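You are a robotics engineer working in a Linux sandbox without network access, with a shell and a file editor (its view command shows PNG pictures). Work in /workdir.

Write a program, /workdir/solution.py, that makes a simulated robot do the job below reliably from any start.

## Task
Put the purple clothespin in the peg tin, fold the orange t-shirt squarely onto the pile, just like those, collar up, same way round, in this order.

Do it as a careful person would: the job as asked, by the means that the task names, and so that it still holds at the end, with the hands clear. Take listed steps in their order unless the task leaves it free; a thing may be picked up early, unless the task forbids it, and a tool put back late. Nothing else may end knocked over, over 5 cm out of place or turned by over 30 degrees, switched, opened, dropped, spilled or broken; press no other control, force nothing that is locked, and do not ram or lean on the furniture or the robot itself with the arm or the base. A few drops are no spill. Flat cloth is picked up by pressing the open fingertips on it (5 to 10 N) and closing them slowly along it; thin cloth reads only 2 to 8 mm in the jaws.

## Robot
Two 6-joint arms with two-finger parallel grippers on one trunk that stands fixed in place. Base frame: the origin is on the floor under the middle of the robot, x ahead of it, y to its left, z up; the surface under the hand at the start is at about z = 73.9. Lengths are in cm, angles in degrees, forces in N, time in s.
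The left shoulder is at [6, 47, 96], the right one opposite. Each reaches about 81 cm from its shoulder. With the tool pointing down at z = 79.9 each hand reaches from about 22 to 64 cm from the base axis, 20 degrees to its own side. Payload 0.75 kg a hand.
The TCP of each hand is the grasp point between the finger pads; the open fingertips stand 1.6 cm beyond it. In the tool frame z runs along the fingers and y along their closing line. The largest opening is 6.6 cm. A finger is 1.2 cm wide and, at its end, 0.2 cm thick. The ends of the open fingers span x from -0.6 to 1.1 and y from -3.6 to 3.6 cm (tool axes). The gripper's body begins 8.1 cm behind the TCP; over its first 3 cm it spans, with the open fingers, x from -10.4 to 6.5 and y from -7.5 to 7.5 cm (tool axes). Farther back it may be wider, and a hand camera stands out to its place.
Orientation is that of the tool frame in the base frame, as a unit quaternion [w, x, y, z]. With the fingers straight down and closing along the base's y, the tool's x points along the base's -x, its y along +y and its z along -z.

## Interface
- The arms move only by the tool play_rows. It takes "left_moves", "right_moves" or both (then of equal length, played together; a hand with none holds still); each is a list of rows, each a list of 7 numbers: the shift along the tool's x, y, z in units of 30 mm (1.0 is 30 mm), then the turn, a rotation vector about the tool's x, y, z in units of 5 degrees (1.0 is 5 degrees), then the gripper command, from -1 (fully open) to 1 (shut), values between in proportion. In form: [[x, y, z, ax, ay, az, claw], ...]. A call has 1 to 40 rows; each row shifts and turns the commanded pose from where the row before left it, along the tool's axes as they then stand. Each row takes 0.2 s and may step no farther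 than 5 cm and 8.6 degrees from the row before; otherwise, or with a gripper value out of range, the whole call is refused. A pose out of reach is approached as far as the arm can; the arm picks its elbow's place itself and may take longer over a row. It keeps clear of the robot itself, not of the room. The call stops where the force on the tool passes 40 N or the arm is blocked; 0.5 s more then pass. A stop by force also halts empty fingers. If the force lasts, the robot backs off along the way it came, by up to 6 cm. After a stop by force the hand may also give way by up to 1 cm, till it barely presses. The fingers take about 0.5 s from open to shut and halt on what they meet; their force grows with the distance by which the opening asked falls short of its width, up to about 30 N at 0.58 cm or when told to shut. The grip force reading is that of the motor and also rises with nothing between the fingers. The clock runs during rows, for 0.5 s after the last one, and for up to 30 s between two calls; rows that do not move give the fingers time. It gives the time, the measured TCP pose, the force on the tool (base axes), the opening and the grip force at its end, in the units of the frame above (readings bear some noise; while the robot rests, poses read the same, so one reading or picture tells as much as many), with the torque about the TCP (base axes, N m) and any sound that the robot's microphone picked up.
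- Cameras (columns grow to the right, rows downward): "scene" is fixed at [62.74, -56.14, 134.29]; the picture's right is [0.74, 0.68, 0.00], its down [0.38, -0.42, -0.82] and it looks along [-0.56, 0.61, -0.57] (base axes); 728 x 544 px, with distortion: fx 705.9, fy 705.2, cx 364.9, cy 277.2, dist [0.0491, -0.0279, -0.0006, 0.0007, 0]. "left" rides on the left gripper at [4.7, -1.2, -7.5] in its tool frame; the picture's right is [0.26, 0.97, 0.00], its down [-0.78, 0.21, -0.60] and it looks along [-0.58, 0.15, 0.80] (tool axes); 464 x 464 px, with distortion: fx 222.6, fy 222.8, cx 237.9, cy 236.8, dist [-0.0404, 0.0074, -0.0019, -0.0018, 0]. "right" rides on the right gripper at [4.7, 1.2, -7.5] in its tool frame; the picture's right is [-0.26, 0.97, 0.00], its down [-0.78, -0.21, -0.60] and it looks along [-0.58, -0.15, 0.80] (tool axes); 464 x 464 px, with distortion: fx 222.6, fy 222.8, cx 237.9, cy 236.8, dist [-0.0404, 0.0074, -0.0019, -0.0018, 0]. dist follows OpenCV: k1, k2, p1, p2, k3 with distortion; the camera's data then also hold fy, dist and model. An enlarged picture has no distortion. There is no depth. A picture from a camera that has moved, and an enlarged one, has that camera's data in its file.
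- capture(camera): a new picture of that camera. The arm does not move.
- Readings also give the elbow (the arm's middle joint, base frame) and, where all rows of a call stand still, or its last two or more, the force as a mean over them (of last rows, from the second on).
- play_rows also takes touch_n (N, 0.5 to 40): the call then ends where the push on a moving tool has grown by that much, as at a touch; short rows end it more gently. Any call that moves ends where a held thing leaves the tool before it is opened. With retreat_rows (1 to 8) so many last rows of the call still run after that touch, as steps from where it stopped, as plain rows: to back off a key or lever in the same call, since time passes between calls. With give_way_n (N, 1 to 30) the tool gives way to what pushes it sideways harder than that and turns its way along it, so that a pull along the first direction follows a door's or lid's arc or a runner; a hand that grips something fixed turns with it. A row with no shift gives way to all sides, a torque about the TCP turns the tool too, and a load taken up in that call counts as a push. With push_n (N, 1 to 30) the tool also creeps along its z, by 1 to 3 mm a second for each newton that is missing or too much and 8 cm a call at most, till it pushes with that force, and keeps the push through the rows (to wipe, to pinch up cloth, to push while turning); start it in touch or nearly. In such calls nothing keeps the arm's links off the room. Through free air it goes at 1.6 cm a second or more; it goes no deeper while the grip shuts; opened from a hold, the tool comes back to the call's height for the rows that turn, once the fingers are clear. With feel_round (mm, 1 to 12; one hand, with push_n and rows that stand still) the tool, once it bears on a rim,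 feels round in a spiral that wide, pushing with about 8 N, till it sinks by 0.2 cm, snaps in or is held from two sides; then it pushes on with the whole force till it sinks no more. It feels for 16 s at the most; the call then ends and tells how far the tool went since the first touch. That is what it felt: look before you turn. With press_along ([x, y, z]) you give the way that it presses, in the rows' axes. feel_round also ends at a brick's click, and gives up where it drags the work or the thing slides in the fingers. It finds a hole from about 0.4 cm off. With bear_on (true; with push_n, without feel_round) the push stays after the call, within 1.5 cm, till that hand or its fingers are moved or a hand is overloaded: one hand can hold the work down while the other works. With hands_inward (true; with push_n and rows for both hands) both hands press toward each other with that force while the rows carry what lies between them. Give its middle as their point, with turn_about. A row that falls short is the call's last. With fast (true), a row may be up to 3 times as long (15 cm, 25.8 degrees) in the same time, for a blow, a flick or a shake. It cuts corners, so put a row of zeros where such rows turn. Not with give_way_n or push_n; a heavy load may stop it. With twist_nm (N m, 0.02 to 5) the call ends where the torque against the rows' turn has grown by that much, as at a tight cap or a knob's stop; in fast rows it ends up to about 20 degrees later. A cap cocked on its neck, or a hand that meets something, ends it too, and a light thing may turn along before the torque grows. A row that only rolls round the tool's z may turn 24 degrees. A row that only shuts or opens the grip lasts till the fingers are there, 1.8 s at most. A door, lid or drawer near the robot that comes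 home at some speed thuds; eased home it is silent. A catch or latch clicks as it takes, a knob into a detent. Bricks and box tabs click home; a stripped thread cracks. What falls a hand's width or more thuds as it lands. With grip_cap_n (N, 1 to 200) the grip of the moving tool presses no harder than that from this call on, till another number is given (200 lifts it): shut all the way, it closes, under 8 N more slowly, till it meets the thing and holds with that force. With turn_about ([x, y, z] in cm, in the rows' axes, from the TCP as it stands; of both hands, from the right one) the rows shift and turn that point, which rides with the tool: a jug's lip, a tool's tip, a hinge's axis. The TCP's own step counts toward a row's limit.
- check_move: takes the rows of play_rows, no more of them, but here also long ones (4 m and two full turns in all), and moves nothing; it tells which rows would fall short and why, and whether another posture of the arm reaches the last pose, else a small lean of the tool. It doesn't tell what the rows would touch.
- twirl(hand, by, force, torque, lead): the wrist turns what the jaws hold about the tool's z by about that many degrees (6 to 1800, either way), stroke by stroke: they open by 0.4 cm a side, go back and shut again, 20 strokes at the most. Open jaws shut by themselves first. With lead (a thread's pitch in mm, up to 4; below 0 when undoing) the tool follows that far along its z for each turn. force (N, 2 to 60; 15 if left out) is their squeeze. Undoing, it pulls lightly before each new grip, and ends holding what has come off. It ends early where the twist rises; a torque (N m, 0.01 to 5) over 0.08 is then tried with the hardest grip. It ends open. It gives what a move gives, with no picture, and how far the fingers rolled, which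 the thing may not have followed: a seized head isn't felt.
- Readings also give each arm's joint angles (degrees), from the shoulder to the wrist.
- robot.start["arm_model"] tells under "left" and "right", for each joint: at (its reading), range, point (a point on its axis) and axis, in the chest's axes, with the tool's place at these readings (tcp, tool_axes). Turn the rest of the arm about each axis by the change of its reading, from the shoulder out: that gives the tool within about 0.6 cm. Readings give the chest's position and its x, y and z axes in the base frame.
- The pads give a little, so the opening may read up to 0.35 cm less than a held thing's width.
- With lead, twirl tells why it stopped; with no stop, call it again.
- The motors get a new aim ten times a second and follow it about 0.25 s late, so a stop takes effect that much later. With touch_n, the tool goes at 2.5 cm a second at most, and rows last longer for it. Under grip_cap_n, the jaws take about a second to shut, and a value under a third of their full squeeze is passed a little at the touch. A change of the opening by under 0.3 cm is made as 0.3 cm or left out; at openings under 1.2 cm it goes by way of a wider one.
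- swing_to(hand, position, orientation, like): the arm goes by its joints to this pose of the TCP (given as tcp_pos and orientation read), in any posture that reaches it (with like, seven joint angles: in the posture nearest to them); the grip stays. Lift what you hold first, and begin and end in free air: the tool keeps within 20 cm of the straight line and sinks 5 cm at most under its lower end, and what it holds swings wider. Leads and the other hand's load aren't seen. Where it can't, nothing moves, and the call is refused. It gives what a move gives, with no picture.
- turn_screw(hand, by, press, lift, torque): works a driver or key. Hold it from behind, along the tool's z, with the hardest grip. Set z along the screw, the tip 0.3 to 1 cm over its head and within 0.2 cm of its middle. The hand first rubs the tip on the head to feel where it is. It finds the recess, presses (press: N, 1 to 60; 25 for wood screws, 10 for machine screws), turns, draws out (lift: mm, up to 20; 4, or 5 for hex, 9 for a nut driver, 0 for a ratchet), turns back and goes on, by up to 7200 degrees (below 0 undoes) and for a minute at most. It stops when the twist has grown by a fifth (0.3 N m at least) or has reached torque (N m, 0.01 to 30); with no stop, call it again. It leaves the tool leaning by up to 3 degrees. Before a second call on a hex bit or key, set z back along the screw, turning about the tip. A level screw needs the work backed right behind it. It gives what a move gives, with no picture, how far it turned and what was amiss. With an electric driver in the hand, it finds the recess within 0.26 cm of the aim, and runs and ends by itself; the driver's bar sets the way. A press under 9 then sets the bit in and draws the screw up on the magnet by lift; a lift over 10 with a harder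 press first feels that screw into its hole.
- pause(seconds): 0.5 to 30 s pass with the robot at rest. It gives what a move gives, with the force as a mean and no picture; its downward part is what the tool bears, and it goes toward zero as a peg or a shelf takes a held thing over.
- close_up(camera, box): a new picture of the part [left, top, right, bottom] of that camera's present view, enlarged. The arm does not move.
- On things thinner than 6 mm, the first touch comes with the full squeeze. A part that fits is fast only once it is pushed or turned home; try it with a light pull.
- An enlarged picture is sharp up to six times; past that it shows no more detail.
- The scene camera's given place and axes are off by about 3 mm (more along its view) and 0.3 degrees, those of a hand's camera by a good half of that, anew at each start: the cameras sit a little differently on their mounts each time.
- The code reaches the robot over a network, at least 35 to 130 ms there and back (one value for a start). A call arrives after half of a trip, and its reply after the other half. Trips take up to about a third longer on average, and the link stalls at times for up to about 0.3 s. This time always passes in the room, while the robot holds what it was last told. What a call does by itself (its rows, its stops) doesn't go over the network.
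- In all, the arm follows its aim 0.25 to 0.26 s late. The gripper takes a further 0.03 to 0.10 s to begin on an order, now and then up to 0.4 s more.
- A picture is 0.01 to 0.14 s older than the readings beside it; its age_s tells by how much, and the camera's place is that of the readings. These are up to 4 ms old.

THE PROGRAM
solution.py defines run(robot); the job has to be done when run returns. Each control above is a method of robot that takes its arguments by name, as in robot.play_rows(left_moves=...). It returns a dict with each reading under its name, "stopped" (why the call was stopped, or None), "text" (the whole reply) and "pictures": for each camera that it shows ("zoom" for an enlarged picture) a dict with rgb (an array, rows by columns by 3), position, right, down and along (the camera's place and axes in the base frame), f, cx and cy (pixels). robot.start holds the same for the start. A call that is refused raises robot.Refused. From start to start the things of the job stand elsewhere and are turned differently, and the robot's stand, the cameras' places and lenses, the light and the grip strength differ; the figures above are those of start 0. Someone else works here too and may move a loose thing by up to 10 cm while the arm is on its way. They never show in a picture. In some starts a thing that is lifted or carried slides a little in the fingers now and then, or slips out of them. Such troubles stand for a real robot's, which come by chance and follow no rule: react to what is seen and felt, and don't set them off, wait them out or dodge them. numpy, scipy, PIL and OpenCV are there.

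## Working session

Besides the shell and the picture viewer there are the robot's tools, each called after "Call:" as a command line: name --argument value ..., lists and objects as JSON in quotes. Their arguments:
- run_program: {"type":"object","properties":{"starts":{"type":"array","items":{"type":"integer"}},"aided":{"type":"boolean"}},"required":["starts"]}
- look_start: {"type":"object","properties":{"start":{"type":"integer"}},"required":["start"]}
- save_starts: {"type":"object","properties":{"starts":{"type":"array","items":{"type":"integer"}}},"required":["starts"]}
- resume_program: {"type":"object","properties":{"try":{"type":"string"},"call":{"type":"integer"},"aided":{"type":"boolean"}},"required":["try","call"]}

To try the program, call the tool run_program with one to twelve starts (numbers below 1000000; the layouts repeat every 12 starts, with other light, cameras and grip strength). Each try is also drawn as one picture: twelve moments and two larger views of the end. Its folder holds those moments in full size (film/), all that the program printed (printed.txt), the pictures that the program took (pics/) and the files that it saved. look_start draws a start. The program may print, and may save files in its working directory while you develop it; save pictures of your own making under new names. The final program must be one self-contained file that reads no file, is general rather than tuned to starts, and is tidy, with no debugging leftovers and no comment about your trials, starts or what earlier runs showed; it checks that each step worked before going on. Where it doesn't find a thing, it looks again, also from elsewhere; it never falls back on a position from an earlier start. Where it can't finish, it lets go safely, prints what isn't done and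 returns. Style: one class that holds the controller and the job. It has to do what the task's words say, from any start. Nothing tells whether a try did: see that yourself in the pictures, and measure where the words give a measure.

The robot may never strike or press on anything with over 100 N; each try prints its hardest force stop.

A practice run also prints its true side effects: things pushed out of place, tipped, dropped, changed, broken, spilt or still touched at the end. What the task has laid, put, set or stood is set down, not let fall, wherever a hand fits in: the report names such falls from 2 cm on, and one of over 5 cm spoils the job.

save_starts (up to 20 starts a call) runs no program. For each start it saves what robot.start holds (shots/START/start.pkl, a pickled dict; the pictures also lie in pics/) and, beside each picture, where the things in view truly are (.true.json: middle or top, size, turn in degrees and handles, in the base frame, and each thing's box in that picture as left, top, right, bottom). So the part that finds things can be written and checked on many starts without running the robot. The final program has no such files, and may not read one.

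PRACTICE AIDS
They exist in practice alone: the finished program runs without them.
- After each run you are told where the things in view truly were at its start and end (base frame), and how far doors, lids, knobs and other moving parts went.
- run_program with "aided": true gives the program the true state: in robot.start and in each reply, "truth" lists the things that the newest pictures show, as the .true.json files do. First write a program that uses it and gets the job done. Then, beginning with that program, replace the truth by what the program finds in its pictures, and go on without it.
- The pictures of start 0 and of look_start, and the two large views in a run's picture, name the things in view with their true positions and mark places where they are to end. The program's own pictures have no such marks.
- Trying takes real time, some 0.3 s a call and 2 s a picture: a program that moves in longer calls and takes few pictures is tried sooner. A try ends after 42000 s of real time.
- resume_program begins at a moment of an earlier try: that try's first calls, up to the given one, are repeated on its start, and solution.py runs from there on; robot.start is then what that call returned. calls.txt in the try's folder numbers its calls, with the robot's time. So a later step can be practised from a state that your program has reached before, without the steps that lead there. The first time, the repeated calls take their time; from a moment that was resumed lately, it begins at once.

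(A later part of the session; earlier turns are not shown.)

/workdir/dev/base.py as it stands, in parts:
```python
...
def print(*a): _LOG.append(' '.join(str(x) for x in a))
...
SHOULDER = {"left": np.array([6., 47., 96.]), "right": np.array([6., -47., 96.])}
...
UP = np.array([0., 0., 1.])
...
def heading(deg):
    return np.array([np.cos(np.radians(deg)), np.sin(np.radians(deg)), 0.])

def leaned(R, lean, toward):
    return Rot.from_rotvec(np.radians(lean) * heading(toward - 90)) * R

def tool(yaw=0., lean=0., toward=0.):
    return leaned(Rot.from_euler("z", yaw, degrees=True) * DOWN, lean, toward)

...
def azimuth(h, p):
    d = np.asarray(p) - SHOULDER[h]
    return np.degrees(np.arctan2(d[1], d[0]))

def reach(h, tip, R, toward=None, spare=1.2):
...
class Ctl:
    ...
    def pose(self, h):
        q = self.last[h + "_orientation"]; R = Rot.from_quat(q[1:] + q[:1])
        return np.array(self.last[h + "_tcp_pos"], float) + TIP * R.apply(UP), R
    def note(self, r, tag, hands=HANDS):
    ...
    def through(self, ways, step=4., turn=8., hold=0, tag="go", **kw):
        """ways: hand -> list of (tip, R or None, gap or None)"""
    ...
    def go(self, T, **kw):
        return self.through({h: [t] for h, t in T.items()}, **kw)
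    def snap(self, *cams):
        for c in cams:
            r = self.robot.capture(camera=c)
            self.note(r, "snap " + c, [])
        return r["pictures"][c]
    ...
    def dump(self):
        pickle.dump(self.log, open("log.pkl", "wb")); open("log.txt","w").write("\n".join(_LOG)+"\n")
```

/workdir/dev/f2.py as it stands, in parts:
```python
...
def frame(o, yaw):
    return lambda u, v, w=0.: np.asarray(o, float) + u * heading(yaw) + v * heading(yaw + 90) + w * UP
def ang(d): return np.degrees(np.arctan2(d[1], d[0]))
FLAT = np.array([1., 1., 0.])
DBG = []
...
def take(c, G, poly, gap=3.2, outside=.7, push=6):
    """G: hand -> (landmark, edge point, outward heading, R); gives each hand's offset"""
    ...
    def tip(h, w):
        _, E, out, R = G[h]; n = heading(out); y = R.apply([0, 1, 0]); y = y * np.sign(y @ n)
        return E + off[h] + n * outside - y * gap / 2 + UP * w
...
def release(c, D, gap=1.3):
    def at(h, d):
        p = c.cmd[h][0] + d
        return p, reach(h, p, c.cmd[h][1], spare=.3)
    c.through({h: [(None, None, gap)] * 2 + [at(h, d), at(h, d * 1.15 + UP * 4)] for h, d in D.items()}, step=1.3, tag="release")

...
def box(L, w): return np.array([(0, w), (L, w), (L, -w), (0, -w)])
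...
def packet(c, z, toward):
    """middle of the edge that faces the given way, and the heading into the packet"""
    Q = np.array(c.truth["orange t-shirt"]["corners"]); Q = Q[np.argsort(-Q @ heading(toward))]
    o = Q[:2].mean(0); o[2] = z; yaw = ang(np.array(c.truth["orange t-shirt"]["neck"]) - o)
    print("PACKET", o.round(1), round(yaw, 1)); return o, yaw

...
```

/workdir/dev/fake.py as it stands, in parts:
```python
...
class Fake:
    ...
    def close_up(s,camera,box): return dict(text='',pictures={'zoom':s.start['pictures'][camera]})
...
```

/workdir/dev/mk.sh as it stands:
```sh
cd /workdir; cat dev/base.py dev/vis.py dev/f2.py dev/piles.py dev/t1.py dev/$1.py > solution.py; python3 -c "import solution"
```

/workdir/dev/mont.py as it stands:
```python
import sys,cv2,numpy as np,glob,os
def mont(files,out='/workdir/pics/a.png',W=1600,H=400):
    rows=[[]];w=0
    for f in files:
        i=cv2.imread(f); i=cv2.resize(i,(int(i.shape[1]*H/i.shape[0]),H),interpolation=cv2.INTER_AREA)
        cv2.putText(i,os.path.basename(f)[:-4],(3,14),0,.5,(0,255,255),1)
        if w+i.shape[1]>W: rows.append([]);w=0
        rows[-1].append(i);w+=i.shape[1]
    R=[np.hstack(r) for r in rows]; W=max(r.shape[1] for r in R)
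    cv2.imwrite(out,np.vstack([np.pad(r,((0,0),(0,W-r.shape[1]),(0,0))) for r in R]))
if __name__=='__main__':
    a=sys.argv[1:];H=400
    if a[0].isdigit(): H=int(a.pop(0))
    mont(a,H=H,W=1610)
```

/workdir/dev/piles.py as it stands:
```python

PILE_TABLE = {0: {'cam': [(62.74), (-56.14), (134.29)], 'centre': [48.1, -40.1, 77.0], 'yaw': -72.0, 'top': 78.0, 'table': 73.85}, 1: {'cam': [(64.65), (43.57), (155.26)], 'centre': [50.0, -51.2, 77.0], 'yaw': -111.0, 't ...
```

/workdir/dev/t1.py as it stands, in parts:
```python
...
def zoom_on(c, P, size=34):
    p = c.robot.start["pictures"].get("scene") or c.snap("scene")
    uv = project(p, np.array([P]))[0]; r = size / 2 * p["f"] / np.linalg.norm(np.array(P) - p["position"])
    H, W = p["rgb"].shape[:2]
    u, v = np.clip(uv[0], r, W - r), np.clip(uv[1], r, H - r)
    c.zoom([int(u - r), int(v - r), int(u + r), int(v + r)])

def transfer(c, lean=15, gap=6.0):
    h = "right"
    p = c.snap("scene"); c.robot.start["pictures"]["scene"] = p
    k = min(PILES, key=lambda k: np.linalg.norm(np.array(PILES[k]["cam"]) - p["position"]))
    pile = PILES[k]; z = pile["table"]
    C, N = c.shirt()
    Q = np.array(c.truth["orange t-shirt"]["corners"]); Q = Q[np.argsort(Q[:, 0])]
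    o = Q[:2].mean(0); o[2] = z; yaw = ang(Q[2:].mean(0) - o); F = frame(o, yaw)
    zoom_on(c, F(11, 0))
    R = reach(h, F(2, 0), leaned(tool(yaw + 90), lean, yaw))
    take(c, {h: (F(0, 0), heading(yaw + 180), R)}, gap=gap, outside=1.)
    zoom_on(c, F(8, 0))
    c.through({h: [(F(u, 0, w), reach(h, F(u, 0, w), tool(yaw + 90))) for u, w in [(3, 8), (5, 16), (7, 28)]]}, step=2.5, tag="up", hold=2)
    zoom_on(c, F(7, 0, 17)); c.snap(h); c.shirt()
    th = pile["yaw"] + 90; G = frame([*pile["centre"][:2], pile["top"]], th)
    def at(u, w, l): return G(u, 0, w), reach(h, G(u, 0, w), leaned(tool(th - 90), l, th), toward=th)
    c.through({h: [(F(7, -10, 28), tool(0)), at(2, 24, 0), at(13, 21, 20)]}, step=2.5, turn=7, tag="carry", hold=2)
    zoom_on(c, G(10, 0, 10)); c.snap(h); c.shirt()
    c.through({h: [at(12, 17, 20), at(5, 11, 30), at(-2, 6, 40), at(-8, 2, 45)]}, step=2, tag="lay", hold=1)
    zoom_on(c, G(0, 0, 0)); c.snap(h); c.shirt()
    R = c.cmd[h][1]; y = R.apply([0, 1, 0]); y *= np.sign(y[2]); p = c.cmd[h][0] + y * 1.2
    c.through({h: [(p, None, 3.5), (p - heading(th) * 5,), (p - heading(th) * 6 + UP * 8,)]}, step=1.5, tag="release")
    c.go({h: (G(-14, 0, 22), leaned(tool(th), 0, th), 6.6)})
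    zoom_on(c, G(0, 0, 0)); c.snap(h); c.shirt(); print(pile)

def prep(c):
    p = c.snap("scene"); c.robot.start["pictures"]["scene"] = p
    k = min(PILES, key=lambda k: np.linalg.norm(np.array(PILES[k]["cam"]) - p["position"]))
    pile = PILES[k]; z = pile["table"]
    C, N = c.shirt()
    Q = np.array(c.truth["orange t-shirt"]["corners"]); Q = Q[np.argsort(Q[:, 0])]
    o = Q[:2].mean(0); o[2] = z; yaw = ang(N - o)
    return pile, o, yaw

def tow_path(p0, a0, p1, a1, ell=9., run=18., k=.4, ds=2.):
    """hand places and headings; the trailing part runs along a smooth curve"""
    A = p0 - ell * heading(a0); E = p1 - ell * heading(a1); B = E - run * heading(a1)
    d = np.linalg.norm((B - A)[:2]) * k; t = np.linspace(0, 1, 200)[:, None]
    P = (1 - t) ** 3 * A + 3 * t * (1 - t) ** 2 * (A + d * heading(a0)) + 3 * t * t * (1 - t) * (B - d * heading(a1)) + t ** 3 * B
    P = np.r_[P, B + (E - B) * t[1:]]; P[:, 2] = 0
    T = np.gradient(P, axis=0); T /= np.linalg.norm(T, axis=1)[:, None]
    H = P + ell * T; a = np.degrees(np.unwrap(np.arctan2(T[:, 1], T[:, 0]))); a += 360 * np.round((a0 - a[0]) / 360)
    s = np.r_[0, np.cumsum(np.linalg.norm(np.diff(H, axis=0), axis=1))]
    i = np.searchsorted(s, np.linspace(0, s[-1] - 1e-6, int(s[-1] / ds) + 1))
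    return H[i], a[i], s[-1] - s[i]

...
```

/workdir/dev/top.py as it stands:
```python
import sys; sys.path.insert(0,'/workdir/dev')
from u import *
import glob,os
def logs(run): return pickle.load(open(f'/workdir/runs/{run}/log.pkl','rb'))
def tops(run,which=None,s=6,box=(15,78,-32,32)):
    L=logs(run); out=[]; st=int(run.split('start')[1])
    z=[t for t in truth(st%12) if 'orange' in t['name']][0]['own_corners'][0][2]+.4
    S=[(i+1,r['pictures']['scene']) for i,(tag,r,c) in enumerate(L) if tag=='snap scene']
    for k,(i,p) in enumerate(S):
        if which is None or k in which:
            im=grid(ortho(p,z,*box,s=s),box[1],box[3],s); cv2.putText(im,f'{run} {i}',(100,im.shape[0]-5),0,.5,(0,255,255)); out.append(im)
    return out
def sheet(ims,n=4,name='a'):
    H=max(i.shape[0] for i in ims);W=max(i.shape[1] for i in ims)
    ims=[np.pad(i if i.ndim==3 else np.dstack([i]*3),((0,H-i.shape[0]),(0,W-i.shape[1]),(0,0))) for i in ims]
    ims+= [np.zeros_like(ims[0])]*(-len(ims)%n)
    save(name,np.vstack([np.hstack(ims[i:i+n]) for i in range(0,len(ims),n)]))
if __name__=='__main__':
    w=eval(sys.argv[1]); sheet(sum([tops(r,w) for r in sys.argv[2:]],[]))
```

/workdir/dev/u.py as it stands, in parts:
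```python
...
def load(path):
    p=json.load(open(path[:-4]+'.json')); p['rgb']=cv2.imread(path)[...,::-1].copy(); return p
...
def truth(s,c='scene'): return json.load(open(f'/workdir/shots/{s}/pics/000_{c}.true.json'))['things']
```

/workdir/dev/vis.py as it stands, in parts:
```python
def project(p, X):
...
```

```bash
cd /workdir; cat > dev/s2.sh <<'E'
cd /workdir; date; R=$1; python3 dev/mont.py ${2:-200} $(for d in runs/${R}_*; do ls $d/pics/*zoom*.png; ls $d/pics/*left.png | tail -1; done); for d in runs/${R}_*; do echo == $d; grep -E "RES|!!|stop|REL|PACKET|POSE|SPAN|moved" $d/log.txt | cut -c1-170 | tr -d "'" | tr '\n' ';'; echo; done
E
sh dev/s2.sh 016
```

```text
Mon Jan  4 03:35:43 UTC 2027
== runs/016_start1
POSE [23.6 -9.3 73.8] -4.2;RES [(left, 0.17, 33.1), (right, 0.14, 33.5)];POSE [23.9  7.5 73.8] 1.6;RES [(right, 0.14, 33.0), (left, 0.0, 25.5)];RES [(left, 0.31, 33.1)];POSE [21.  -6.6 73.8] 1.4;  !! left m can: row 14 (row 14: the arm would meet the other arm; short by 3.6 cm and 1.0 degrees) ;  !! rightrm can: row 14 (row 14: the arm would meet the other arm; short by 2.2 cm and 1.0 degrees);  !! left m can: row 1 (row 1: the arm would meet the other arm; short by 1.3 cm and 0.0 degrees) ;  !! rightrm can: row 1 (row 1: the arm would meet the other arm; short by 1.0 cm and 0.0 degrees);POSE [21.  -6.6 73.8] 1.4;  !! left m can: row 3 (row 3: joint 2 at its end (1 is at the shoulder); short by 0.0 cm and 0.0 degrees);  !! left m can: row 2 (row 2: joint 2 at its end (1 is at the shoulder); short by 0.0 cm and 0.0 degrees);RES [(left, 0.0, 26.1), (right, 0.0, 22.3)];  !! reach left [63.3 -3.4 78.7] -0.9865345197621238;  !! left m can: row 1 (row 1: joint 2 at its end (1 is at the shoulder); short by 1.5 cm and 2.0 degrees);  !! reach left [63.  -3.6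 79.9] -0.9336486560021235;  !! left m can: row 3 (row 3: joint 2 at its end (1 is at the shoulder); short by 1.1 cm and 1.0 degrees);  !! reach left [64.3 -2.3 79.9] -1.2475114081750824;  !! left m can: row 2 (row 2: joint 2 at its end (1 is at the shoulder); short by 0.0 cm and 0.0 degrees);  !! left m can: row 2 (row 2: joint 2 at its end (1 is at the shoulder); short by 0.0 cm and 0.0 degrees);  !! left m can: row 2 (row 2: joint 2 at its end (1 is at the shoulder); short by 0.0 cm and 0.0 degrees);  !! left m can: row 2 (row 2: joint 2 at its end (1 is at the shoulder); short by 0.0 cm and 0.0 degrees);  !! reach left [65.1 -1.5 81. ] -0.33951725993869886;  !! reach left [65.2 -1.  81. ] -0.1427047306589877;  !! reach left [64.7 -2.4 80.5] -0.6474771267391262;  !! reach left [65.8 -2.3 80.5] -1.496721120254481;  !! reach left [66.5 -1.7 80.5] -1.7368487980572809;  !! left m can: row 1 (row 1: joint 2 at its end (1 is at the shoulder); short by 1.0 cm and 0.0 degrees);  !! left m can: row 2 (row 2: joint 2 at its end (1 is at the shoulder); short by 0.0 cm and 0.0 degrees);  !! left m can: row 2 (row 2: joint 2 at its end (1 is at the shoulder); short by 0.0 cm and 0.0 degrees);  !! left m can: row 2 (row 2: joint 2 at its end (1 is at the shoulder); short by 0.0 cm and 0.0 degrees);  !! left m can: row 2 (row 2: joint 2 at its end (1 is at the shoulder); short by 0.0 cm and 0.0 degrees);  !! left m can: row 2 (row 2: joint 2 at its end (1 is at the shoulder); short by 0.0 cm and 0.0 degrees);RES [(left, 0.0, 24.8), (right, 0.17, 31.1)];  !! reach left [64.4 -2.4 82.2] -0.4759595688066831;  !! reach left [65.  -3.2 81. ] -1.8136874382741865;  !! left m can: row 1 (row 1: joint 2 at its end (1 is at the shoulder); short by 1.3 cm and 1.0 degrees);  !! reach left [66.1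 -3.8 81. ] -2.9618165185099414;  !! left m can: row 1 (row 1: joint 2 at its end (1 is at the shoulder); short by 1.1 cm and 0.0 degrees);  !! reach left [64.9 -3.1 81.2] -1.6301443492125216;  !! left m can: row 1 (row 1: joint 2 at its end (1 is at the shoulder); short by 1.2 cm and 0.0 degrees);  !! left m can: row 2 (row 2: joint 2 at its end (1 is at the shoulder); short by 0.0 cm and 0.0 degrees);  !! left m can: row 2 (row 2: joint 2 at its end (1 is at the shoulder); short by 0.0 cm and 0.0 degrees);  !! left m can: row 2 (row 2: joint 2 at its end (1 is at the shoulder); short by 0.0 cm and 0.0 degrees);  !! left m can: row 2 (row 2: joint 2 at its end (1 is at the shoulder); short by 0.0 cm and 0.0 degrees);  !! reach left [64.5 -2.  82.1] -0.3968580372000261;  !! reach left [66.2 -2.3 82.1] -1.8787017326275866;  !! left m can: row 2 (row 2: joint 2 at its end (1 is at the shoulder); short by 0.0 cm and 0.0 degrees);  !! left m can: row 2 (row 2: joint 2 at its end (1 is at the shoulder); short by 0.0 cm and 0.0 degrees);  !! left m can: row 2 (row 2: joint 2 at its end (1 is at the shoulder); short by 0.0 cm and 0.0 degrees);  !! left m can: row 2 (row 2: joint 2 at its end (1 is at the shoulder); short by 0.0 cm and 0.0 degrees);  !! left m can: row 2 (row 2: joint 2 at its end (1 is at the shoulder); short by 0.0 cm and 0.0 degrees);RES [(left, 0.0, 23.8)];SPAN 20.20894831610197;hem moved 7.286600512509653;PACKET [ 44.7 -13.5  73.8] -167.1;
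== runs/016_start10
POSE [26.8  0.7 73.8] 0.3;POSE [26.4  7.  73.8] 2.8;RES [(right, 0.17, 33.1), (left, 0.0, 24.6)];RES [(left, 0.34, 33.1)];  !! reach left [ 26.4 -24.8  77.5] 1.0047685482413335;  !! reach left [ 26.4 -24.8  77.5] 1.0047685482413335;POSE [23.8 -9.3 73.8] 2.1;RES [(left, 0.17, 32.8), (right, 0.23, 33.1)];POSE [20.5  3.3 73.8] 2.9;  !! left m can: row 13 (row 13: the arm would meet the other arm; short by 0.9 cm and 0.0 degrees);63 settle t=76.6 w=432 stopped in row 1 (left hand): the arm was blocked (hand on the other arm); the commanded pose is now the measured one;POSE [18.7  1.7 73.8] 3.4;RES [(left, 0.13, 33.4), (right, 0.21, 32.7)];SPAN 13.696690428306056;hem moved 7.209231802676034;PACKET [43.5  1.8 73.8] -177.8;
== runs/016_start11
POSE [ 27.4 -10.8  74. ] -3.0;RES [(left, 0.22, 33.1), (right, 0.25, 33.3)];POSE [23.3  9.  74. ] -0.5;RES [(right, 0.22, 32.4), (left, 0.22, 33.4)];POSE [21.6 -4.5 74. ] -2.1;  !! left m can: row 14 (row 14: the arm would meet the other arm; short by 3.8 cm and 1.0 degrees) ;  !! rightrm can: row 14 (row 14: the arm would meet the other arm; short by 2.2 cm and 1.0 degrees);  !! left m can: row 1 (row 1: the arm would meet the other arm; short by 1.3 cm and 0.0 degrees) ;  !! rightrm can: row 1 (row 1: the arm would meet the other arm; short by 0.8 cm and 0.0 degrees);POSE [21.6 -4.5 74. ] -2.1;  !! reach left [64.4  0.8 76.8] -0.13746921916409605;  !! reach left [64.4  1.  75.6] -0.6260876422964721;  !! left m can: row 1 (row 1: joint 2 at its end (1 is at the shoulder); short by 1.2 cm and 1.0 degrees);  !! reach left [65.9  2.8 78.7] 0.13644743267982307;  !! left m can: row 3 (row 3: joint 2 at its end (1 is at the shoulder); short by 0.0 cm and 0.0 degrees);  !! reach left [64.3  1.4 76.3] 0.005846832563658921;  !!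 reach left [64.   1.  76.3] 0.05945835696440582;  !! reach left [63.5  0.5 76.3] 0.17921390766312584;RES [(left, 0.0, 25.3), (right, 0.28, 33.0)];  !! reach left [65.6  1.7 79.5] 0.04622440168131803;93 settle t=106.9 w=666 stopped in row 1 (left hand): the force on the tool passed its limit at 40 N (the readings are from after the stop); the commanded pose is now the;  !! reach left [64.7  1.4 78. ] -0.3407262726263731;  !! left m can: row 6 (row 6: joint 2 at its end (1 is at the shoulder); short by 0.0 cm and 0.0 degrees);  !! left m can: row 2 (row 2: joint 2 at its end (1 is at the shoulder); short by 0.0 cm and 0.0 degrees);  !! left m can: row 2 (row 2: joint 2 at its end (1 is at the shoulder); short by 0.0 cm and 0.0 degrees);  !! left m can: row 2 (row 2: joint 2 at its end (1 is at the shoulder); short by 0.0 cm and 0.0 degrees);  !! reach left [65.2  1.  77.8] -0.721785853593989;  !! reach left [64.8  0.9 77.8] -0.5196367840973011;  !! reach left [64.5  0.7 77.8] -0.353217182491381;RES [(left, 0.0, 22.9)];RES [(left, 0.0, 23.9)];SPAN 16.11427090909944;hem moved 6.060057643719432;  !! rightrm can: row 4 (row 4: the arm would meet the robots body; short by 0.6 cm and 0.0 degrees);PACKET [ 43.2 -14.1  74. ] 160.2;
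== runs/016_start6
POSE [22.7  1.7 73.4] 3.1;POSE [24.4  8.3 73.4] 3.3;RES [(right, 0.16, 32.9), (left, 0.3, 32.7)];POSE [24.1 -9.4 73.4] 1.1;RES [(left, 0.2, 33.1), (right, 0.28, 6.2)];POSE [22.   3.3 73.4] 3.7;69 hover t=91.7 w=566 stopped in row 14 (left hand): the arm was blocked (arm near the other arm); the commanded pose is now the measured one;  !! left m can: row 14 (row 14: the arm would meet the other arm; short by 2.4 cm and 1.0 degrees) ;  !! rightrm can: row 14 (row 14: the arm would meet the other arm; short by 3.0 cm and 1.0 degrees);70 settle t=93.3 w=567 stopped in row 5 (left hand): the arm was blocked (hand on the other arm); the commanded pose is now the measured one;  !! left m can: row 5 (row 5: the arm would meet the other arm; short by 0.7 cm and 0.0 degrees) ;  !! rightrm can: row 5 (row 5: the arm would meet the other arm; short by 0.8 cm and 0.0 degrees);POSE [22.   3.3 73.4] 3.7;  !! reach right [64.9 -0.8 76.1] -0.9309106066453374;81 hover t=109.7 w=585 stopped in row 20 (right hand): the force on the tool passed its limit at 40 N (the readings are from after the stop); the commanded pose is now th;  !! reach right [65.9 -1.  74.9] -2.139422154936085;  !! rightrm can: row 1 (row 1: joint 2 at its end (1 is at the shoulder); short by 2.1 cm and 1.0 degrees);  !! reach right [65.8 -0.9 77.7] -0.9678258613126474;  !! rightrm can: row 2 (row 2: joint 2 at its end (1 is at the shoulder); short by 0.9 cm and 1.0 degrees);  !! reach right [66.5 -1.4 77.7] -1.3034665005539097;  !! rightrm can: row 1 (row 1: joint 2 at its end (1 is at the shoulder); short by 0.5 cm and 0.0 degrees);  !! rightrm can: row 3 (row 3: joint 2 at its end (1 is at the shoulder); short by 0.0 cm and 0.0 degrees);  !! rightrm can: row 2 (row 2: joint 2 at its end (1 is at the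 shoulder); short by 0.0 cm and 0.0 degrees);  !! reach right [66.1 -2.3 77.6] -0.3874093901918201;  !! reach right [66.1 -2.8 77.6] -0.11857009200940638;RES [(left, 0.14, 32.8), (right, 0.0, 24.5)];  !! reach right [65.2 -1.6 77. ] -0.924313804413103;  !! reach right [65.6 -1.3 77. ] -1.348752799741625;  !! reach right [65.6 -2.4 79. ] 0.013868489685499696;  !! reach right [65.7 -2.9 79. ] 0.12539160990034048;RES [(right, 0.0, 23.6)];  !! reach right [64.9 -2.2 79.9] 0.01630660797350103;  !! reach right [65.4 -2.7 79.9] -0.13943452238991938;RES [(right, 0.0, 25.0)];SPAN 17.32107682490943;hem moved 4.470974624797082;  !! left m can: row 1 (row 1: the arm would meet the robots body; short by 0.7 cm and 0.0 degrees);  !! left m can: row 1 (row 1: the arm would meet the robots body; short by 1.1 cm and 0.0 degrees);  !! left m can: row 3 (row 3: the arm would meet the robots body; short by 0.9 cm and 0.0 degrees);PACKET [43.6 13.7 73.4] -173.5;
== runs/016_start7
POSE [19.9  0.7 73. ] -0.6;POSE [23.8  8.  73. ] -0.1;RES [(right, 0.18, 31.2), (left, 0.23, 31.1)];POSE [24.  -8.7 73. ] 0.1;RES [(left, 0.16, 31.5), (right, 0.23, 30.8)];POSE [20.8  5.4 73. ] -2.3;  !! left m can: row 13 (row 13: the arm would meet the other arm; short by 0.7 cm and 0.0 degrees);  !! left m can: row 1 (row 1: the arm would meet the other arm; short by 1.2 cm and 0.0 degrees) ;  !! rightrm can: row 1 (row 1: the arm would meet the other arm; short by 1.3 cm and 0.0 degrees);POSE [20.8  5.4 73. ] -2.3;  !! rightrm can: row 3 (row 3: joint 2 at its end (1 is at the shoulder); short by 0.0 cm and 0.0 degrees);  !! rightrm can: row 5 (row 5: joint 2 at its end (1 is at the shoulder); short by 0.0 cm and 0.0 degrees);  !! rightrm can: row 4 (row 4: joint 2 at its end (1 is at the shoulder); short by 0.0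 cm and 0.0 degrees);  !! rightrm can: row 2 (row 2: joint 2 at its end (1 is at the shoulder); short by 0.0 cm and 0.0 degrees);  !! rightrm can: row 2 (row 2: joint 2 at its end (1 is at the shoulder); short by 0.0 cm and 0.0 degrees);  !! left m can: row 2 (row 2: joint 2 at its end (1 is at the shoulder); short by 0.0 cm and 0.0 degrees) ;  !! rightrm can: row 2 (row 2: joint 2 at its end (1 is at the shoulder); short by 0.0 cm and 0.0 degrees);RES [(left, 0.32, 30.9), (right, 0.21, 31.5)];SPAN 9.703668613413624;hem moved 6.263654398669683;PACKET [43.8  3.3 73. ] 173.6;
== runs/016_start8
POSE [27.3  8.8 73.6] 5.9;12 lift t=13.8 w=71 stopped in row 3 (left hand): the held thing left the tool; the commanded pose is now the measured one;RES [(right, 0.21, 32.4), (left, 0.0, 24.6)];RES [(left, 0.34, 33.4)];  !! reach left [ 25.7 -25.7  77.6] 0.33396600297389156;  !! reach left [ 25.7 -25.7  77.6] 0.33396600297389156;  !! left m can: row 1 (row 1: the arm would meet the robots body; short by 0.5 cm and 0.0 degrees);POSE [22.8 -8.3 73.6] -0.4;RES [(left, 0.23, 32.8), (right, 0.21, 33.2)];POSE [21.3  7.2 73.6] -1.0;  !! left m can: row 14 (row 14: the arm would meet the other arm; short by 1.1 cm and 1.0 degrees) ;  !! rightrm can: row 14 (row 14: the arm would meet the other arm; short by 2.0 cm and 1.0 degrees);  !! left m can: row 1 (row 1: the arm would meet the other arm; short by 1.1 cm and 0.0 degrees) ;  !! rightrm can: row 1 (row 1: the arm would meet the other arm; short by 1.3 cm and 0.0 degrees);POSE [21.   7.5 73.6] -1.3;  !! reach right [65.3 -1.2 75.2] -1.1331333726150277;  !! rightrm can: row 1 (row 1: joint 2 at its end (1 is at the shoulder); short by 1.3 cm and 1.0 degrees);  !! reach right [65.1 -1.  77.3] -0.3486150552405505;  !! reach right [66.3 -3.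  77.3] -0.3361672244903282;  !! rightrm can: row 2 (row 2: joint 2 at its end (1 is at the shoulder); short by 1.3 cm and 0.0 degrees);  !! rightrm can: row 2 (row 2: joint 2 at its end (1 is at the shoulder); short by 0.0 cm and 0.0 degrees);  !! rightrm can: row 2 (row 2: joint 2 at its end (1 is at the shoulder); short by 0.0 cm and 0.0 degrees);  !! reach right [64.8 -1.7 75.9] -0.19279765402019677;  !! reach right [64.6 -0.9 75.9] -0.44479946641947166;  !! reach right [63.9  0.2 75.9] -0.45716436505689373;RES [(left, 0.0, 25.5), (right, 0.0, 26.4)];  !! reach right [63.5  1.1 78.2] -0.006137919532733349;RES [(left, 0.0, 25.2), (right, 0.0, 24.8)];  !! reach right [64.8 -1.  78.3] -0.6913613951893183;128 hover t=142.4 w=927 stopped in row 4 (right hand): the force on the tool passed its limit at 40 N (the readings are from after the stop); the commanded pose is now th;  !! reach right [65.3 -0.2 77.1] -2.0016215038567005;  !! rightrm can: row 1 (row 1: joint 2 at its end (1 is at the shoulder); short by 0.7 cm and 1.0 degrees);  !! reach right [65.4 -0.5 78. ] -1.1344294805835986;  !! rightrm can: row 1 (row 1: joint 2 at its end (1 is at the shoulder); short by 0.7 cm and 0.0 degrees);  !! reach right [65.4 -0.4 78.1] -1.1375787151120882;  !! rightrm can: row 2 (row 2: joint 2 at its end (1 is at the shoulder); short by 1.2 cm and 1.0 degrees);  !! rightrm can: row 2 (row 2: joint 2 at its end (1 is at the shoulder); short by 0.0 cm and 0.0 degrees);  !! rightrm can: row 2 (row 2: joint 2 at its end (1 is at the shoulder); short by 0.0 cm and 0.0 degrees);  !! reach right [65.3 -1.4 79.9] -0.13209061836682778;  !! reach right [65.2 -1.8 80.3] 0.2944374274028796;RES [(left, 0.2, 32.8), (right, 0.0, 26.1)];SPAN 18.62073445935905;hem moved 9.548335042916213;PACKET [49.9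 13.4 73.6] 148.1;
```

View /workdir/pics/a.png

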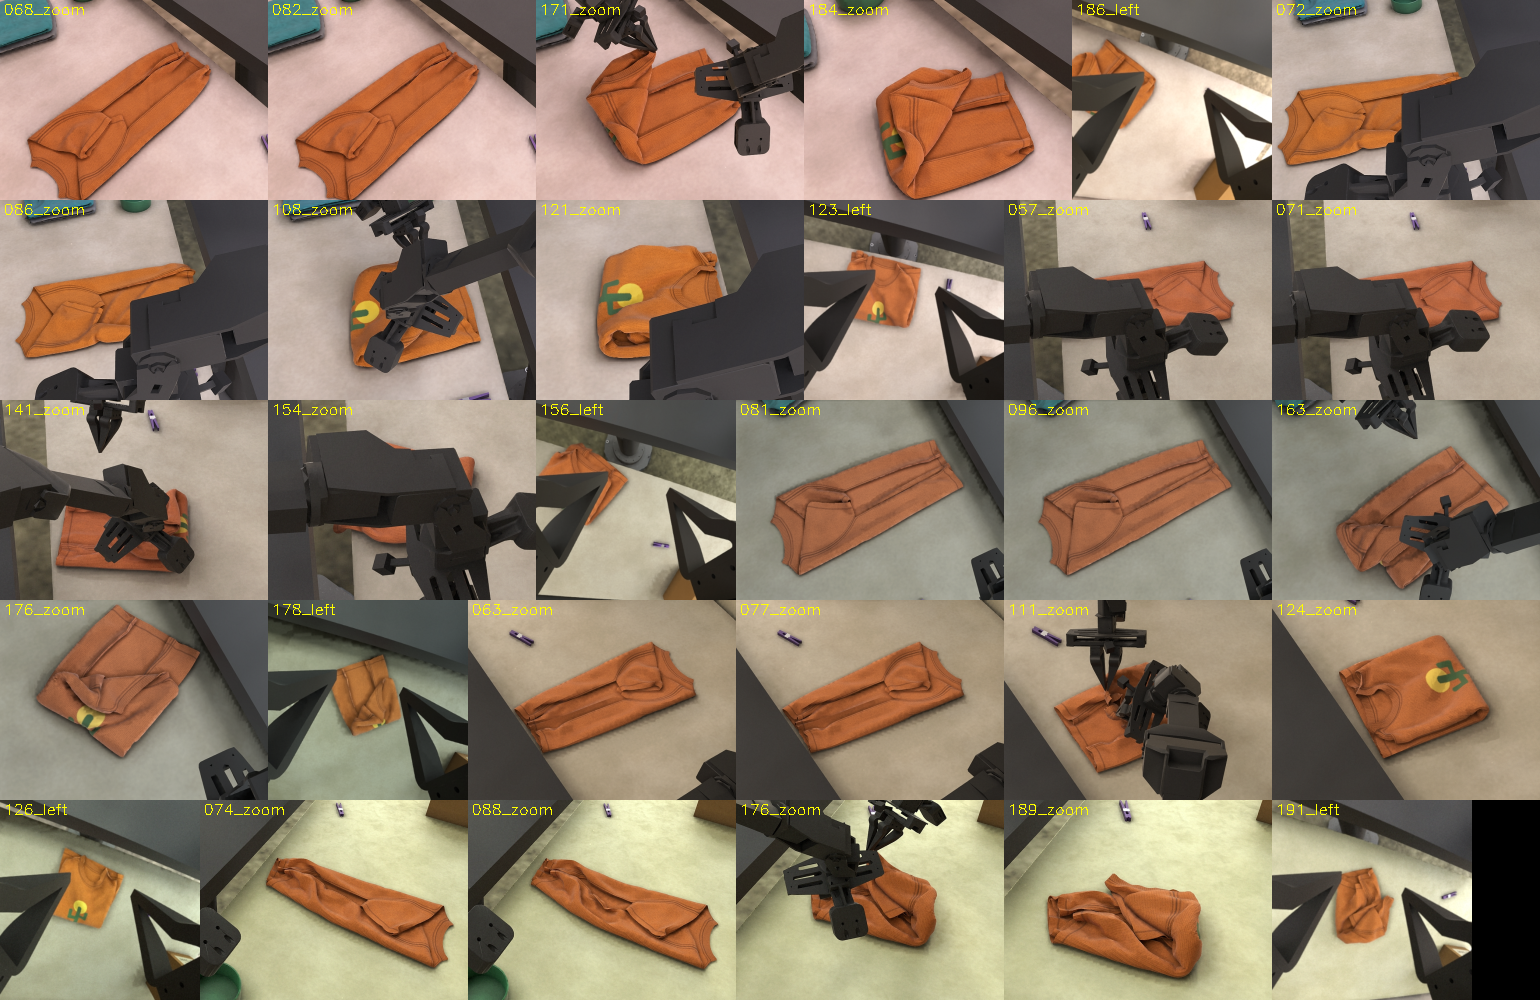

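```bash
cd /workdir; cat > dev/s2.sh <<'E'
cd /workdir; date; R=$1; python3 dev/mont.py ${2:-200} $(for d in runs/${R}_*; do ls $d/pics/*zoom*.png; done); for d in runs/${R}_*; do echo == $d short: $(grep -c '!!' $d/log.txt); grep -E "RES|stopped|REL|PACKET|POSE|SPAN|moved" $d/log.txt | cut -c1-150 | tr -d "'" | sed 's/left/l/g;s/right/r/g' | tr '\n' ';'; echo; done
E
python3 - <<'E'
import sys; sys.path.insert(0,'dev')
from top import *
ims=[]
for r,f in (('016_start7','124'),('016_start10','121')): ims.append(cv2.resize(load(f'runs/{r}/pics/{f}_zoom.png')['rgb'],(400,400),interpolation=cv2.INTER_AREA))
for r,f in (('016_start7','126'),('016_start10','123')): ims.append(cv2.resize(load(f'runs/{r}/pics/{f}_left.png')['rgb'][80:320,100:340],(400,400)))
for r in ('016_start1','016_start10','016_start8','016_start7'):
    L=logs(r); done=0
    for i,(t,x,c) in enumerate(L):
        if t=='close' and 'left_tcp_pos' in x and x['left_tcp_pos'][0]<35 and not done:
            j=max(k for k in range(i) if L[k][0]=='snap left'); k=min(k for k in range(i,len(L)) if L[k][0]=='snap left'); p=max(k for k in range(i) if L[k][0]=='press')
            for m in (j,k): ims.append(cv2.resize(L[m][1]['pictures']['left']['rgb'][130:370,110:350],(400,400)))
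            for m in (p,i,i+1):
                y=L[m][1]; from scipy.spatial.transform import Rotation as Rot; q=y['left_orientation']; R=Rot.from_quat(q[1:]+q[:1])
                print(r,L[m][0],y['time_s'],y['left_tcp_pos'],y['left_force'],y['left_finger_gap'],y['left_grasp_force'],np.degrees(np.arcsin(R.apply([0,1,0])[2])).round(1))
            done=1
sheet(ims,4)
E
```

```text
016_start1 press 38.4 [26.01, -7.71, 75.85] [-1.2, 3.1, 5.1] 3.2 0.6 -0.2
016_start1 close 40.8 [26.16, -7.84, 75.8] [-0.8, 4.1, 8.1] 0.0 25.2 -0.7
016_start1 lift 42.0 [26.05, -7.52, 76.56] [-1.4, 3.4, 0.5] 0.0 25.5 0.8
016_start10 press 17.9 [28.6, -9.47, 75.71] [-1.4, 6.5, 5.3] 3.21 1.0 -2.4
016_start10 close 19.4 [28.63, -9.55, 75.72] [-0.9, 3.8, 6.1] 0.0 24.7 -2.6
016_start10 lift 20.5 [28.63, -9.6, 77.04] [-1.7, 4.7, 1.5] 0.0 24.6 -1.7
016_start8 press 9.7 [29.44, -8.72, 75.92] [-2.4, 7.4, 6.2] 3.23 0.7 -1.5
016_start8 close 12.2 [29.54, -8.82, 75.96] [1.6, -3.7, 7.3] 0.15 32.5 -2.0
016_start8 lift 13.8 [29.64, -8.59, 77.59] [-1.2, 0.2, 0.2] 0.0 24.6 -0.9
016_start7 press 18.2 [25.21, -8.07, 74.75] [-1.8, 5.4, 5.4] 3.21 0.6 1.0
016_start7 close 19.5 [25.2, -8.18, 74.81] [-0.2, 1.7, 7.8] 0.23 30.5 0.9
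016_start7 lift 20.7 [25.02, -7.77, 75.46] [0.2, 1.5, -0.6] 0.23 31.1 2.4
```

View /workdir/pics/a.png

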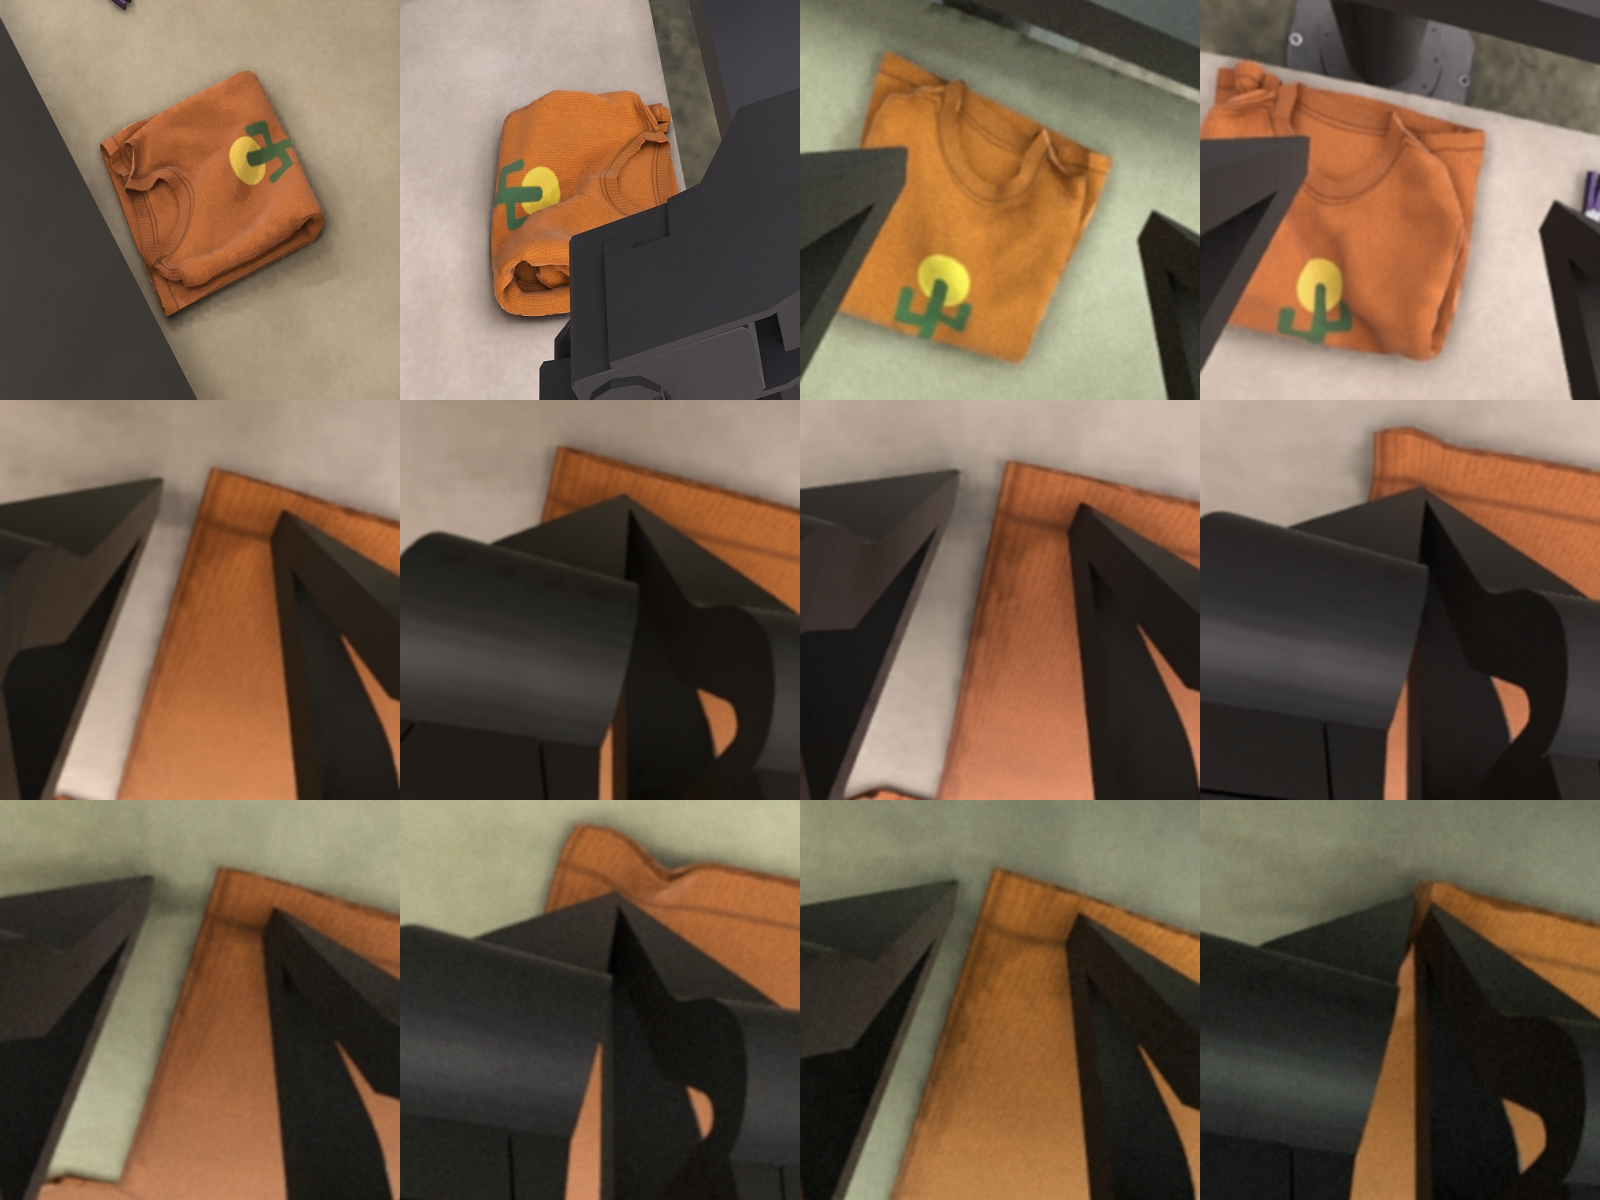

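```bash
cd /workdir; tail -3 runs/016_start7/calls.txt | cut -c1-150; python3 - <<'E'
s=open('dev/t1.py').read()
a=s.index("def transfer"); b=s.index("def prep"); s=s[:a]+s[b:]
a=s.index("def tow_path"); b=s.index("def rel")
s=s[:a]+'''def lookout(c, P):
    d = azimuth("left", P); tip = SHOULDER["left"] + 71 * heading(d); tip[2] = 116
    c.go({"left": (tip, tool(d + 160, 68, d), 6.6)}, hold=3)

def observe(c, P):
    p = c.snap("left"); u, v = project(p, np.array([P]))[0]; k = 23 * p["f"] / np.linalg.norm(P - p["position"]); u, v = np.clip([u, v], k, 463 - k)
    r = c.robot.close_up(camera="left", box=[int(u - k), int(v - k), int(u + k), int(v + k)]); c.note(r, "zoom", [])

def rel(c, pile):
    th = pile["yaw"] + 90; M = np.array([heading(th), heading(th + 90), UP]).T; s = c.truth["orange t-shirt"]; o = np.array([*pile["centre"][:2], pile["top"]])
    f = lambda p: ((np.array(p) - o) @ M).round(1).tolist()
    t = c.truth.get("folded child t-shirt")
    print("REL hand", f(c.pose("right")[0]), "neck", f(s["neck"]), "mid", f(s["centre"]), "hem", f(s["own_corners"][:2]), "pile", t and (f(t["centre"])[:2], t["yaw"] - pile["yaw"]))
    print("   Q", f(s["corners"]), "top", round(s["top_z"] - pile["top"], 1))
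'''
open('dev/t1.py','w').write(s)
E
cat > dev/x7.py <<'E'

def trail(P, H, ell):
    A = []
    for q in H:
        d = (q - P) * FLAT; d /= np.linalg.norm(d); P = q - ell * d; A.append(ang(d))
    return np.degrees(np.unwrap(np.radians(A)))

def tow(c, v, ell, plan, lean=20.):
    h = "right"
    pile, _, _ = prep(c); z = pile["table"]
    o, yaw = packet(c, z, 0); yaw %= 360; F = frame(o, yaw)
    th = pile["yaw"] + 90; G = frame([*pile["centre"][:2], pile["top"]], th)
    ori = lambda y, tilt=0: leaned(leaned(tool(y - 90), lean, y - 90), tilt, y)
    c.go({"left": ([35, 40, 110], tool()), h: ([42, -12, 90], tool(yaw - 90))})
    off = take(c, {h: (F(0, -9.5 if v < -4 else v), F(0, v), yaw + 180, reach(h, F(1, v), ori(yaw, 8), toward=yaw - 90, spare=.6))}, np.array([F(*q) for q in box(22, 9.5)]), gap=4.6, outside=1.4)
    zoom_on(c, F(10, 0)); rel(c, pile)
    al = ang([10, -v]); p = c.pose(h)[0]; P = p + ell * heading(yaw + al)
    H = []; cuts = [0]
    for leg in plan:
        for q in leg:
            q = G(*q); n = int(np.linalg.norm(q - p) / 2) + 1; H += [p + (q - p) * t for t in np.arange(1, n + 1) / n]; p = q
        cuts.append(len(H))
    way = [(p, reach(h, p, ori(a - al + 180))) for p, a in zip(H, trail(P, H, ell))]
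    for i, j in zip(cuts, cuts[1:]):
        c.through({h: way[i:j]}, step=3, tag="tow")
        if i == 0: lookout(c, G(0, 3))
        observe(c, G(1, 4)); rel(c, pile)
    c.snap(h)
    release(c, {h: -2. * heading(th)}, 2.)
    c.go({h: (G(-14, -8, 20), tool(th - 45), 6.6)})
    zoom_on(c, G(0, 0, 0)); c.snap(h); observe(c, G(0, 0)); rel(c, pile)

def arc(u, v, r, a0, a1, w0, w1): return [(u + r * np.cos(np.radians(a)), v + r * np.sin(np.radians(a)), w) for a, w in zip(np.linspace(a0, a1, 4), np.linspace(w0, w1, 4))]
def run(robot):
    c = Ctl(robot)
    try: tow(c, 0, 16, [[(5, 42, -1), (12, 31, 0), (12, 23, 5)], [(10, 11, 6)], [(8, 0, 6)], [(6, -13, 4)], arc(6, 1, 16, -100, -135, 3.5, 3), arc(6, 0, 16, -145, -180, 3, 2), [(-6, 0, 1.5)]])
    finally: c.dump(); pickle.dump(DBG, open("dbg.pkl", "wb"))
E
sh dev/mk.sh x7; python3 dev/fake.py 7
```

```text
106 129.7 s close_up
107 132.6 s play_rows
108 132.7 s capture
```

Call:
resume_program --try "016_start7" --call 106 --aided true

```text
start 7: the program ran to its end; ended at 172 s after 48 calls; force stops 0; side effects: none; picture: runs/017_start7/film.png
truly, at the start (base frame, cm): purple clothespin middle [34.4, 32.3, 73.5], turned 114.0 degrees; peg tin top [26.0, -37.4, 73.5], turned 167.0 degrees; orange t-shirt middle [43.0, 0.4, 73.3], its own corners (two of the hem, then the upper outer ends) [[19.7, -16.0, 73.2], [20.1, 17.3, 73.3], [54.8, 25.5, 73.3], [54.2, -25.0, 73.3]], the middle of its top edge [63.3, 0.2, 73.2], 100% lying open; peg tin middle [26.0, -37.4, 75.1], turned -103.0 degrees; folded child t-shirt middle [48.7, -42.5, 76.2], turned -93.0 degrees; folded child t-shirt middle [48.5, -42.4, 74.0], turned -95.0 degrees; clothespin jaw middle [35.1, 32.8, 73.5], turned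 to -0.0 degrees (shut 0.0, open 14.0)
truly, at the end (base frame, cm): purple clothespin middle [34.4, 32.3, 73.5], turned 114.0 degrees; orange t-shirt middle [46.8, -46.7, 77.2], its own corners (two of the hem, then the upper outer ends) [[58.5, -48.1, 78.2], [53.7, -55.3, 74.8], [46.5, -47.0, 77.7], [45.6, -51.2, 77.3]], the middle of its top edge [55.6, -51.6, 77.5], 25% lying open; peg tin middle [26.0, -37.4, 75.1], turned -103.0 degrees; folded child t-shirt middle [49.1, -42.4, 74.0], turned -99.0 degrees; folded child t-shirt middle [53.4, -39.1, 76.2], turned -161.0 degrees; rag carton middle [63.3, -71.3, 79.0], turned -85.0 degrees
truly, parts that move: clothespin jaw turns from 0 (shut) to 14 (open) degrees: -0 at the start, -0 to -0 on the way, -0 at the end
```

```bash
cd /workdir; sh dev/s2.sh 017 320 | tr ';' '\n'; grep '  Q' runs/017*/log.txt | tail -1
```

```text
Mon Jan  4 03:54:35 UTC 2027
== runs/017_start7 short: 0
PACKET [43.8  3.3 73. ] 173.6
RES [(r, 0.45, 31.0)]
REL hand [-6.1, 40.4, -1.9] neck [-23.4, 44.7, -3.5] mid [-13.3, 42.9, -2.9] hem [[-25.1, 40.5, -3.2], [-22.5, 49.6, -2.5]] pile ([0.0, 0.0], 0.0)
REL hand [12.1, 23.3, 3.1] neck [3.9, 37.2, -3.5] mid [9.4, 29.0, -1.4] hem [[-0.4, 35.2, -3.2], [7.9, 39.9, -2.6]] pile ([0.0, 0.0], 0.0)
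REL hand [10.3, 11.2, 4.4] neck [8.8, 26.6, -3.5] mid [10.2, 17.1, -0.8] hem [[4.1, 26.8, -3.2], [13.7, 27.2, -2.6]] pile ([0.0, 0.0], 0.0)
REL hand [8.6, 0.5, 4.6] neck [12.1, 16.4, -3.5] mid [10.3, 6.9, 0.0] hem [[7.7, 18.0, -3.2], [16.6, 15.1, -2.7]] pile ([0.0, 0.0], 0.0)
REL hand [6.5, -12.5, 2.8] neck [12.2, 4.4, 0.3] mid [9.0, -5.2, 0.1] hem [[8.7, 6.8, 1.0], [15.4, 3.3, -2.6]] pile ([0.0, 0.0], 0.0)
REL hand [-4.5, -10.3, 1.8] neck [11.9, -4.4, 0.1] mid [2.4, -8.4, 0.0] hem [[11.0, -0.0, 1.0], [13.7, -8.2, -2.3]] pile ([0.5, 1.3], -19.0)
REL hand [-9.3, -0.4, 1.6] neck [6.0, -8.2, 0.4] mid [-3.3, -4.4, 0.1] hem [[8.4, -4.5, 1.0], [4.7, -12.2, -2.3]] pile ([2.3, 3.7], -63.0)
REL hand [-5.7, 0.1, 1.0] neck [7.4, -8.6, 0.3] mid [-1.4, -4.1, 0.1] hem [[10.1, -5.1, 1.0], [5.6, -12.5, -2.4]] pile ([4.5, 3.6], -68.0)
REL hand [-13.9, -7.9, 18.4] neck [7.4, -8.7, 0.3] mid [-1.7, -4.3, 0.0] hem [[10.1, -5.1, 1.0], [5.7, -12.5, -2.4]] pile ([4.5, 3.6], -68.0)

   Q [[4.8, -16.7, -4.0], [12.2, 0.3, 0.2], [-6.6, 6.6, 0.4], [-13.3, -6.5, -1.6]] top 3.7
```

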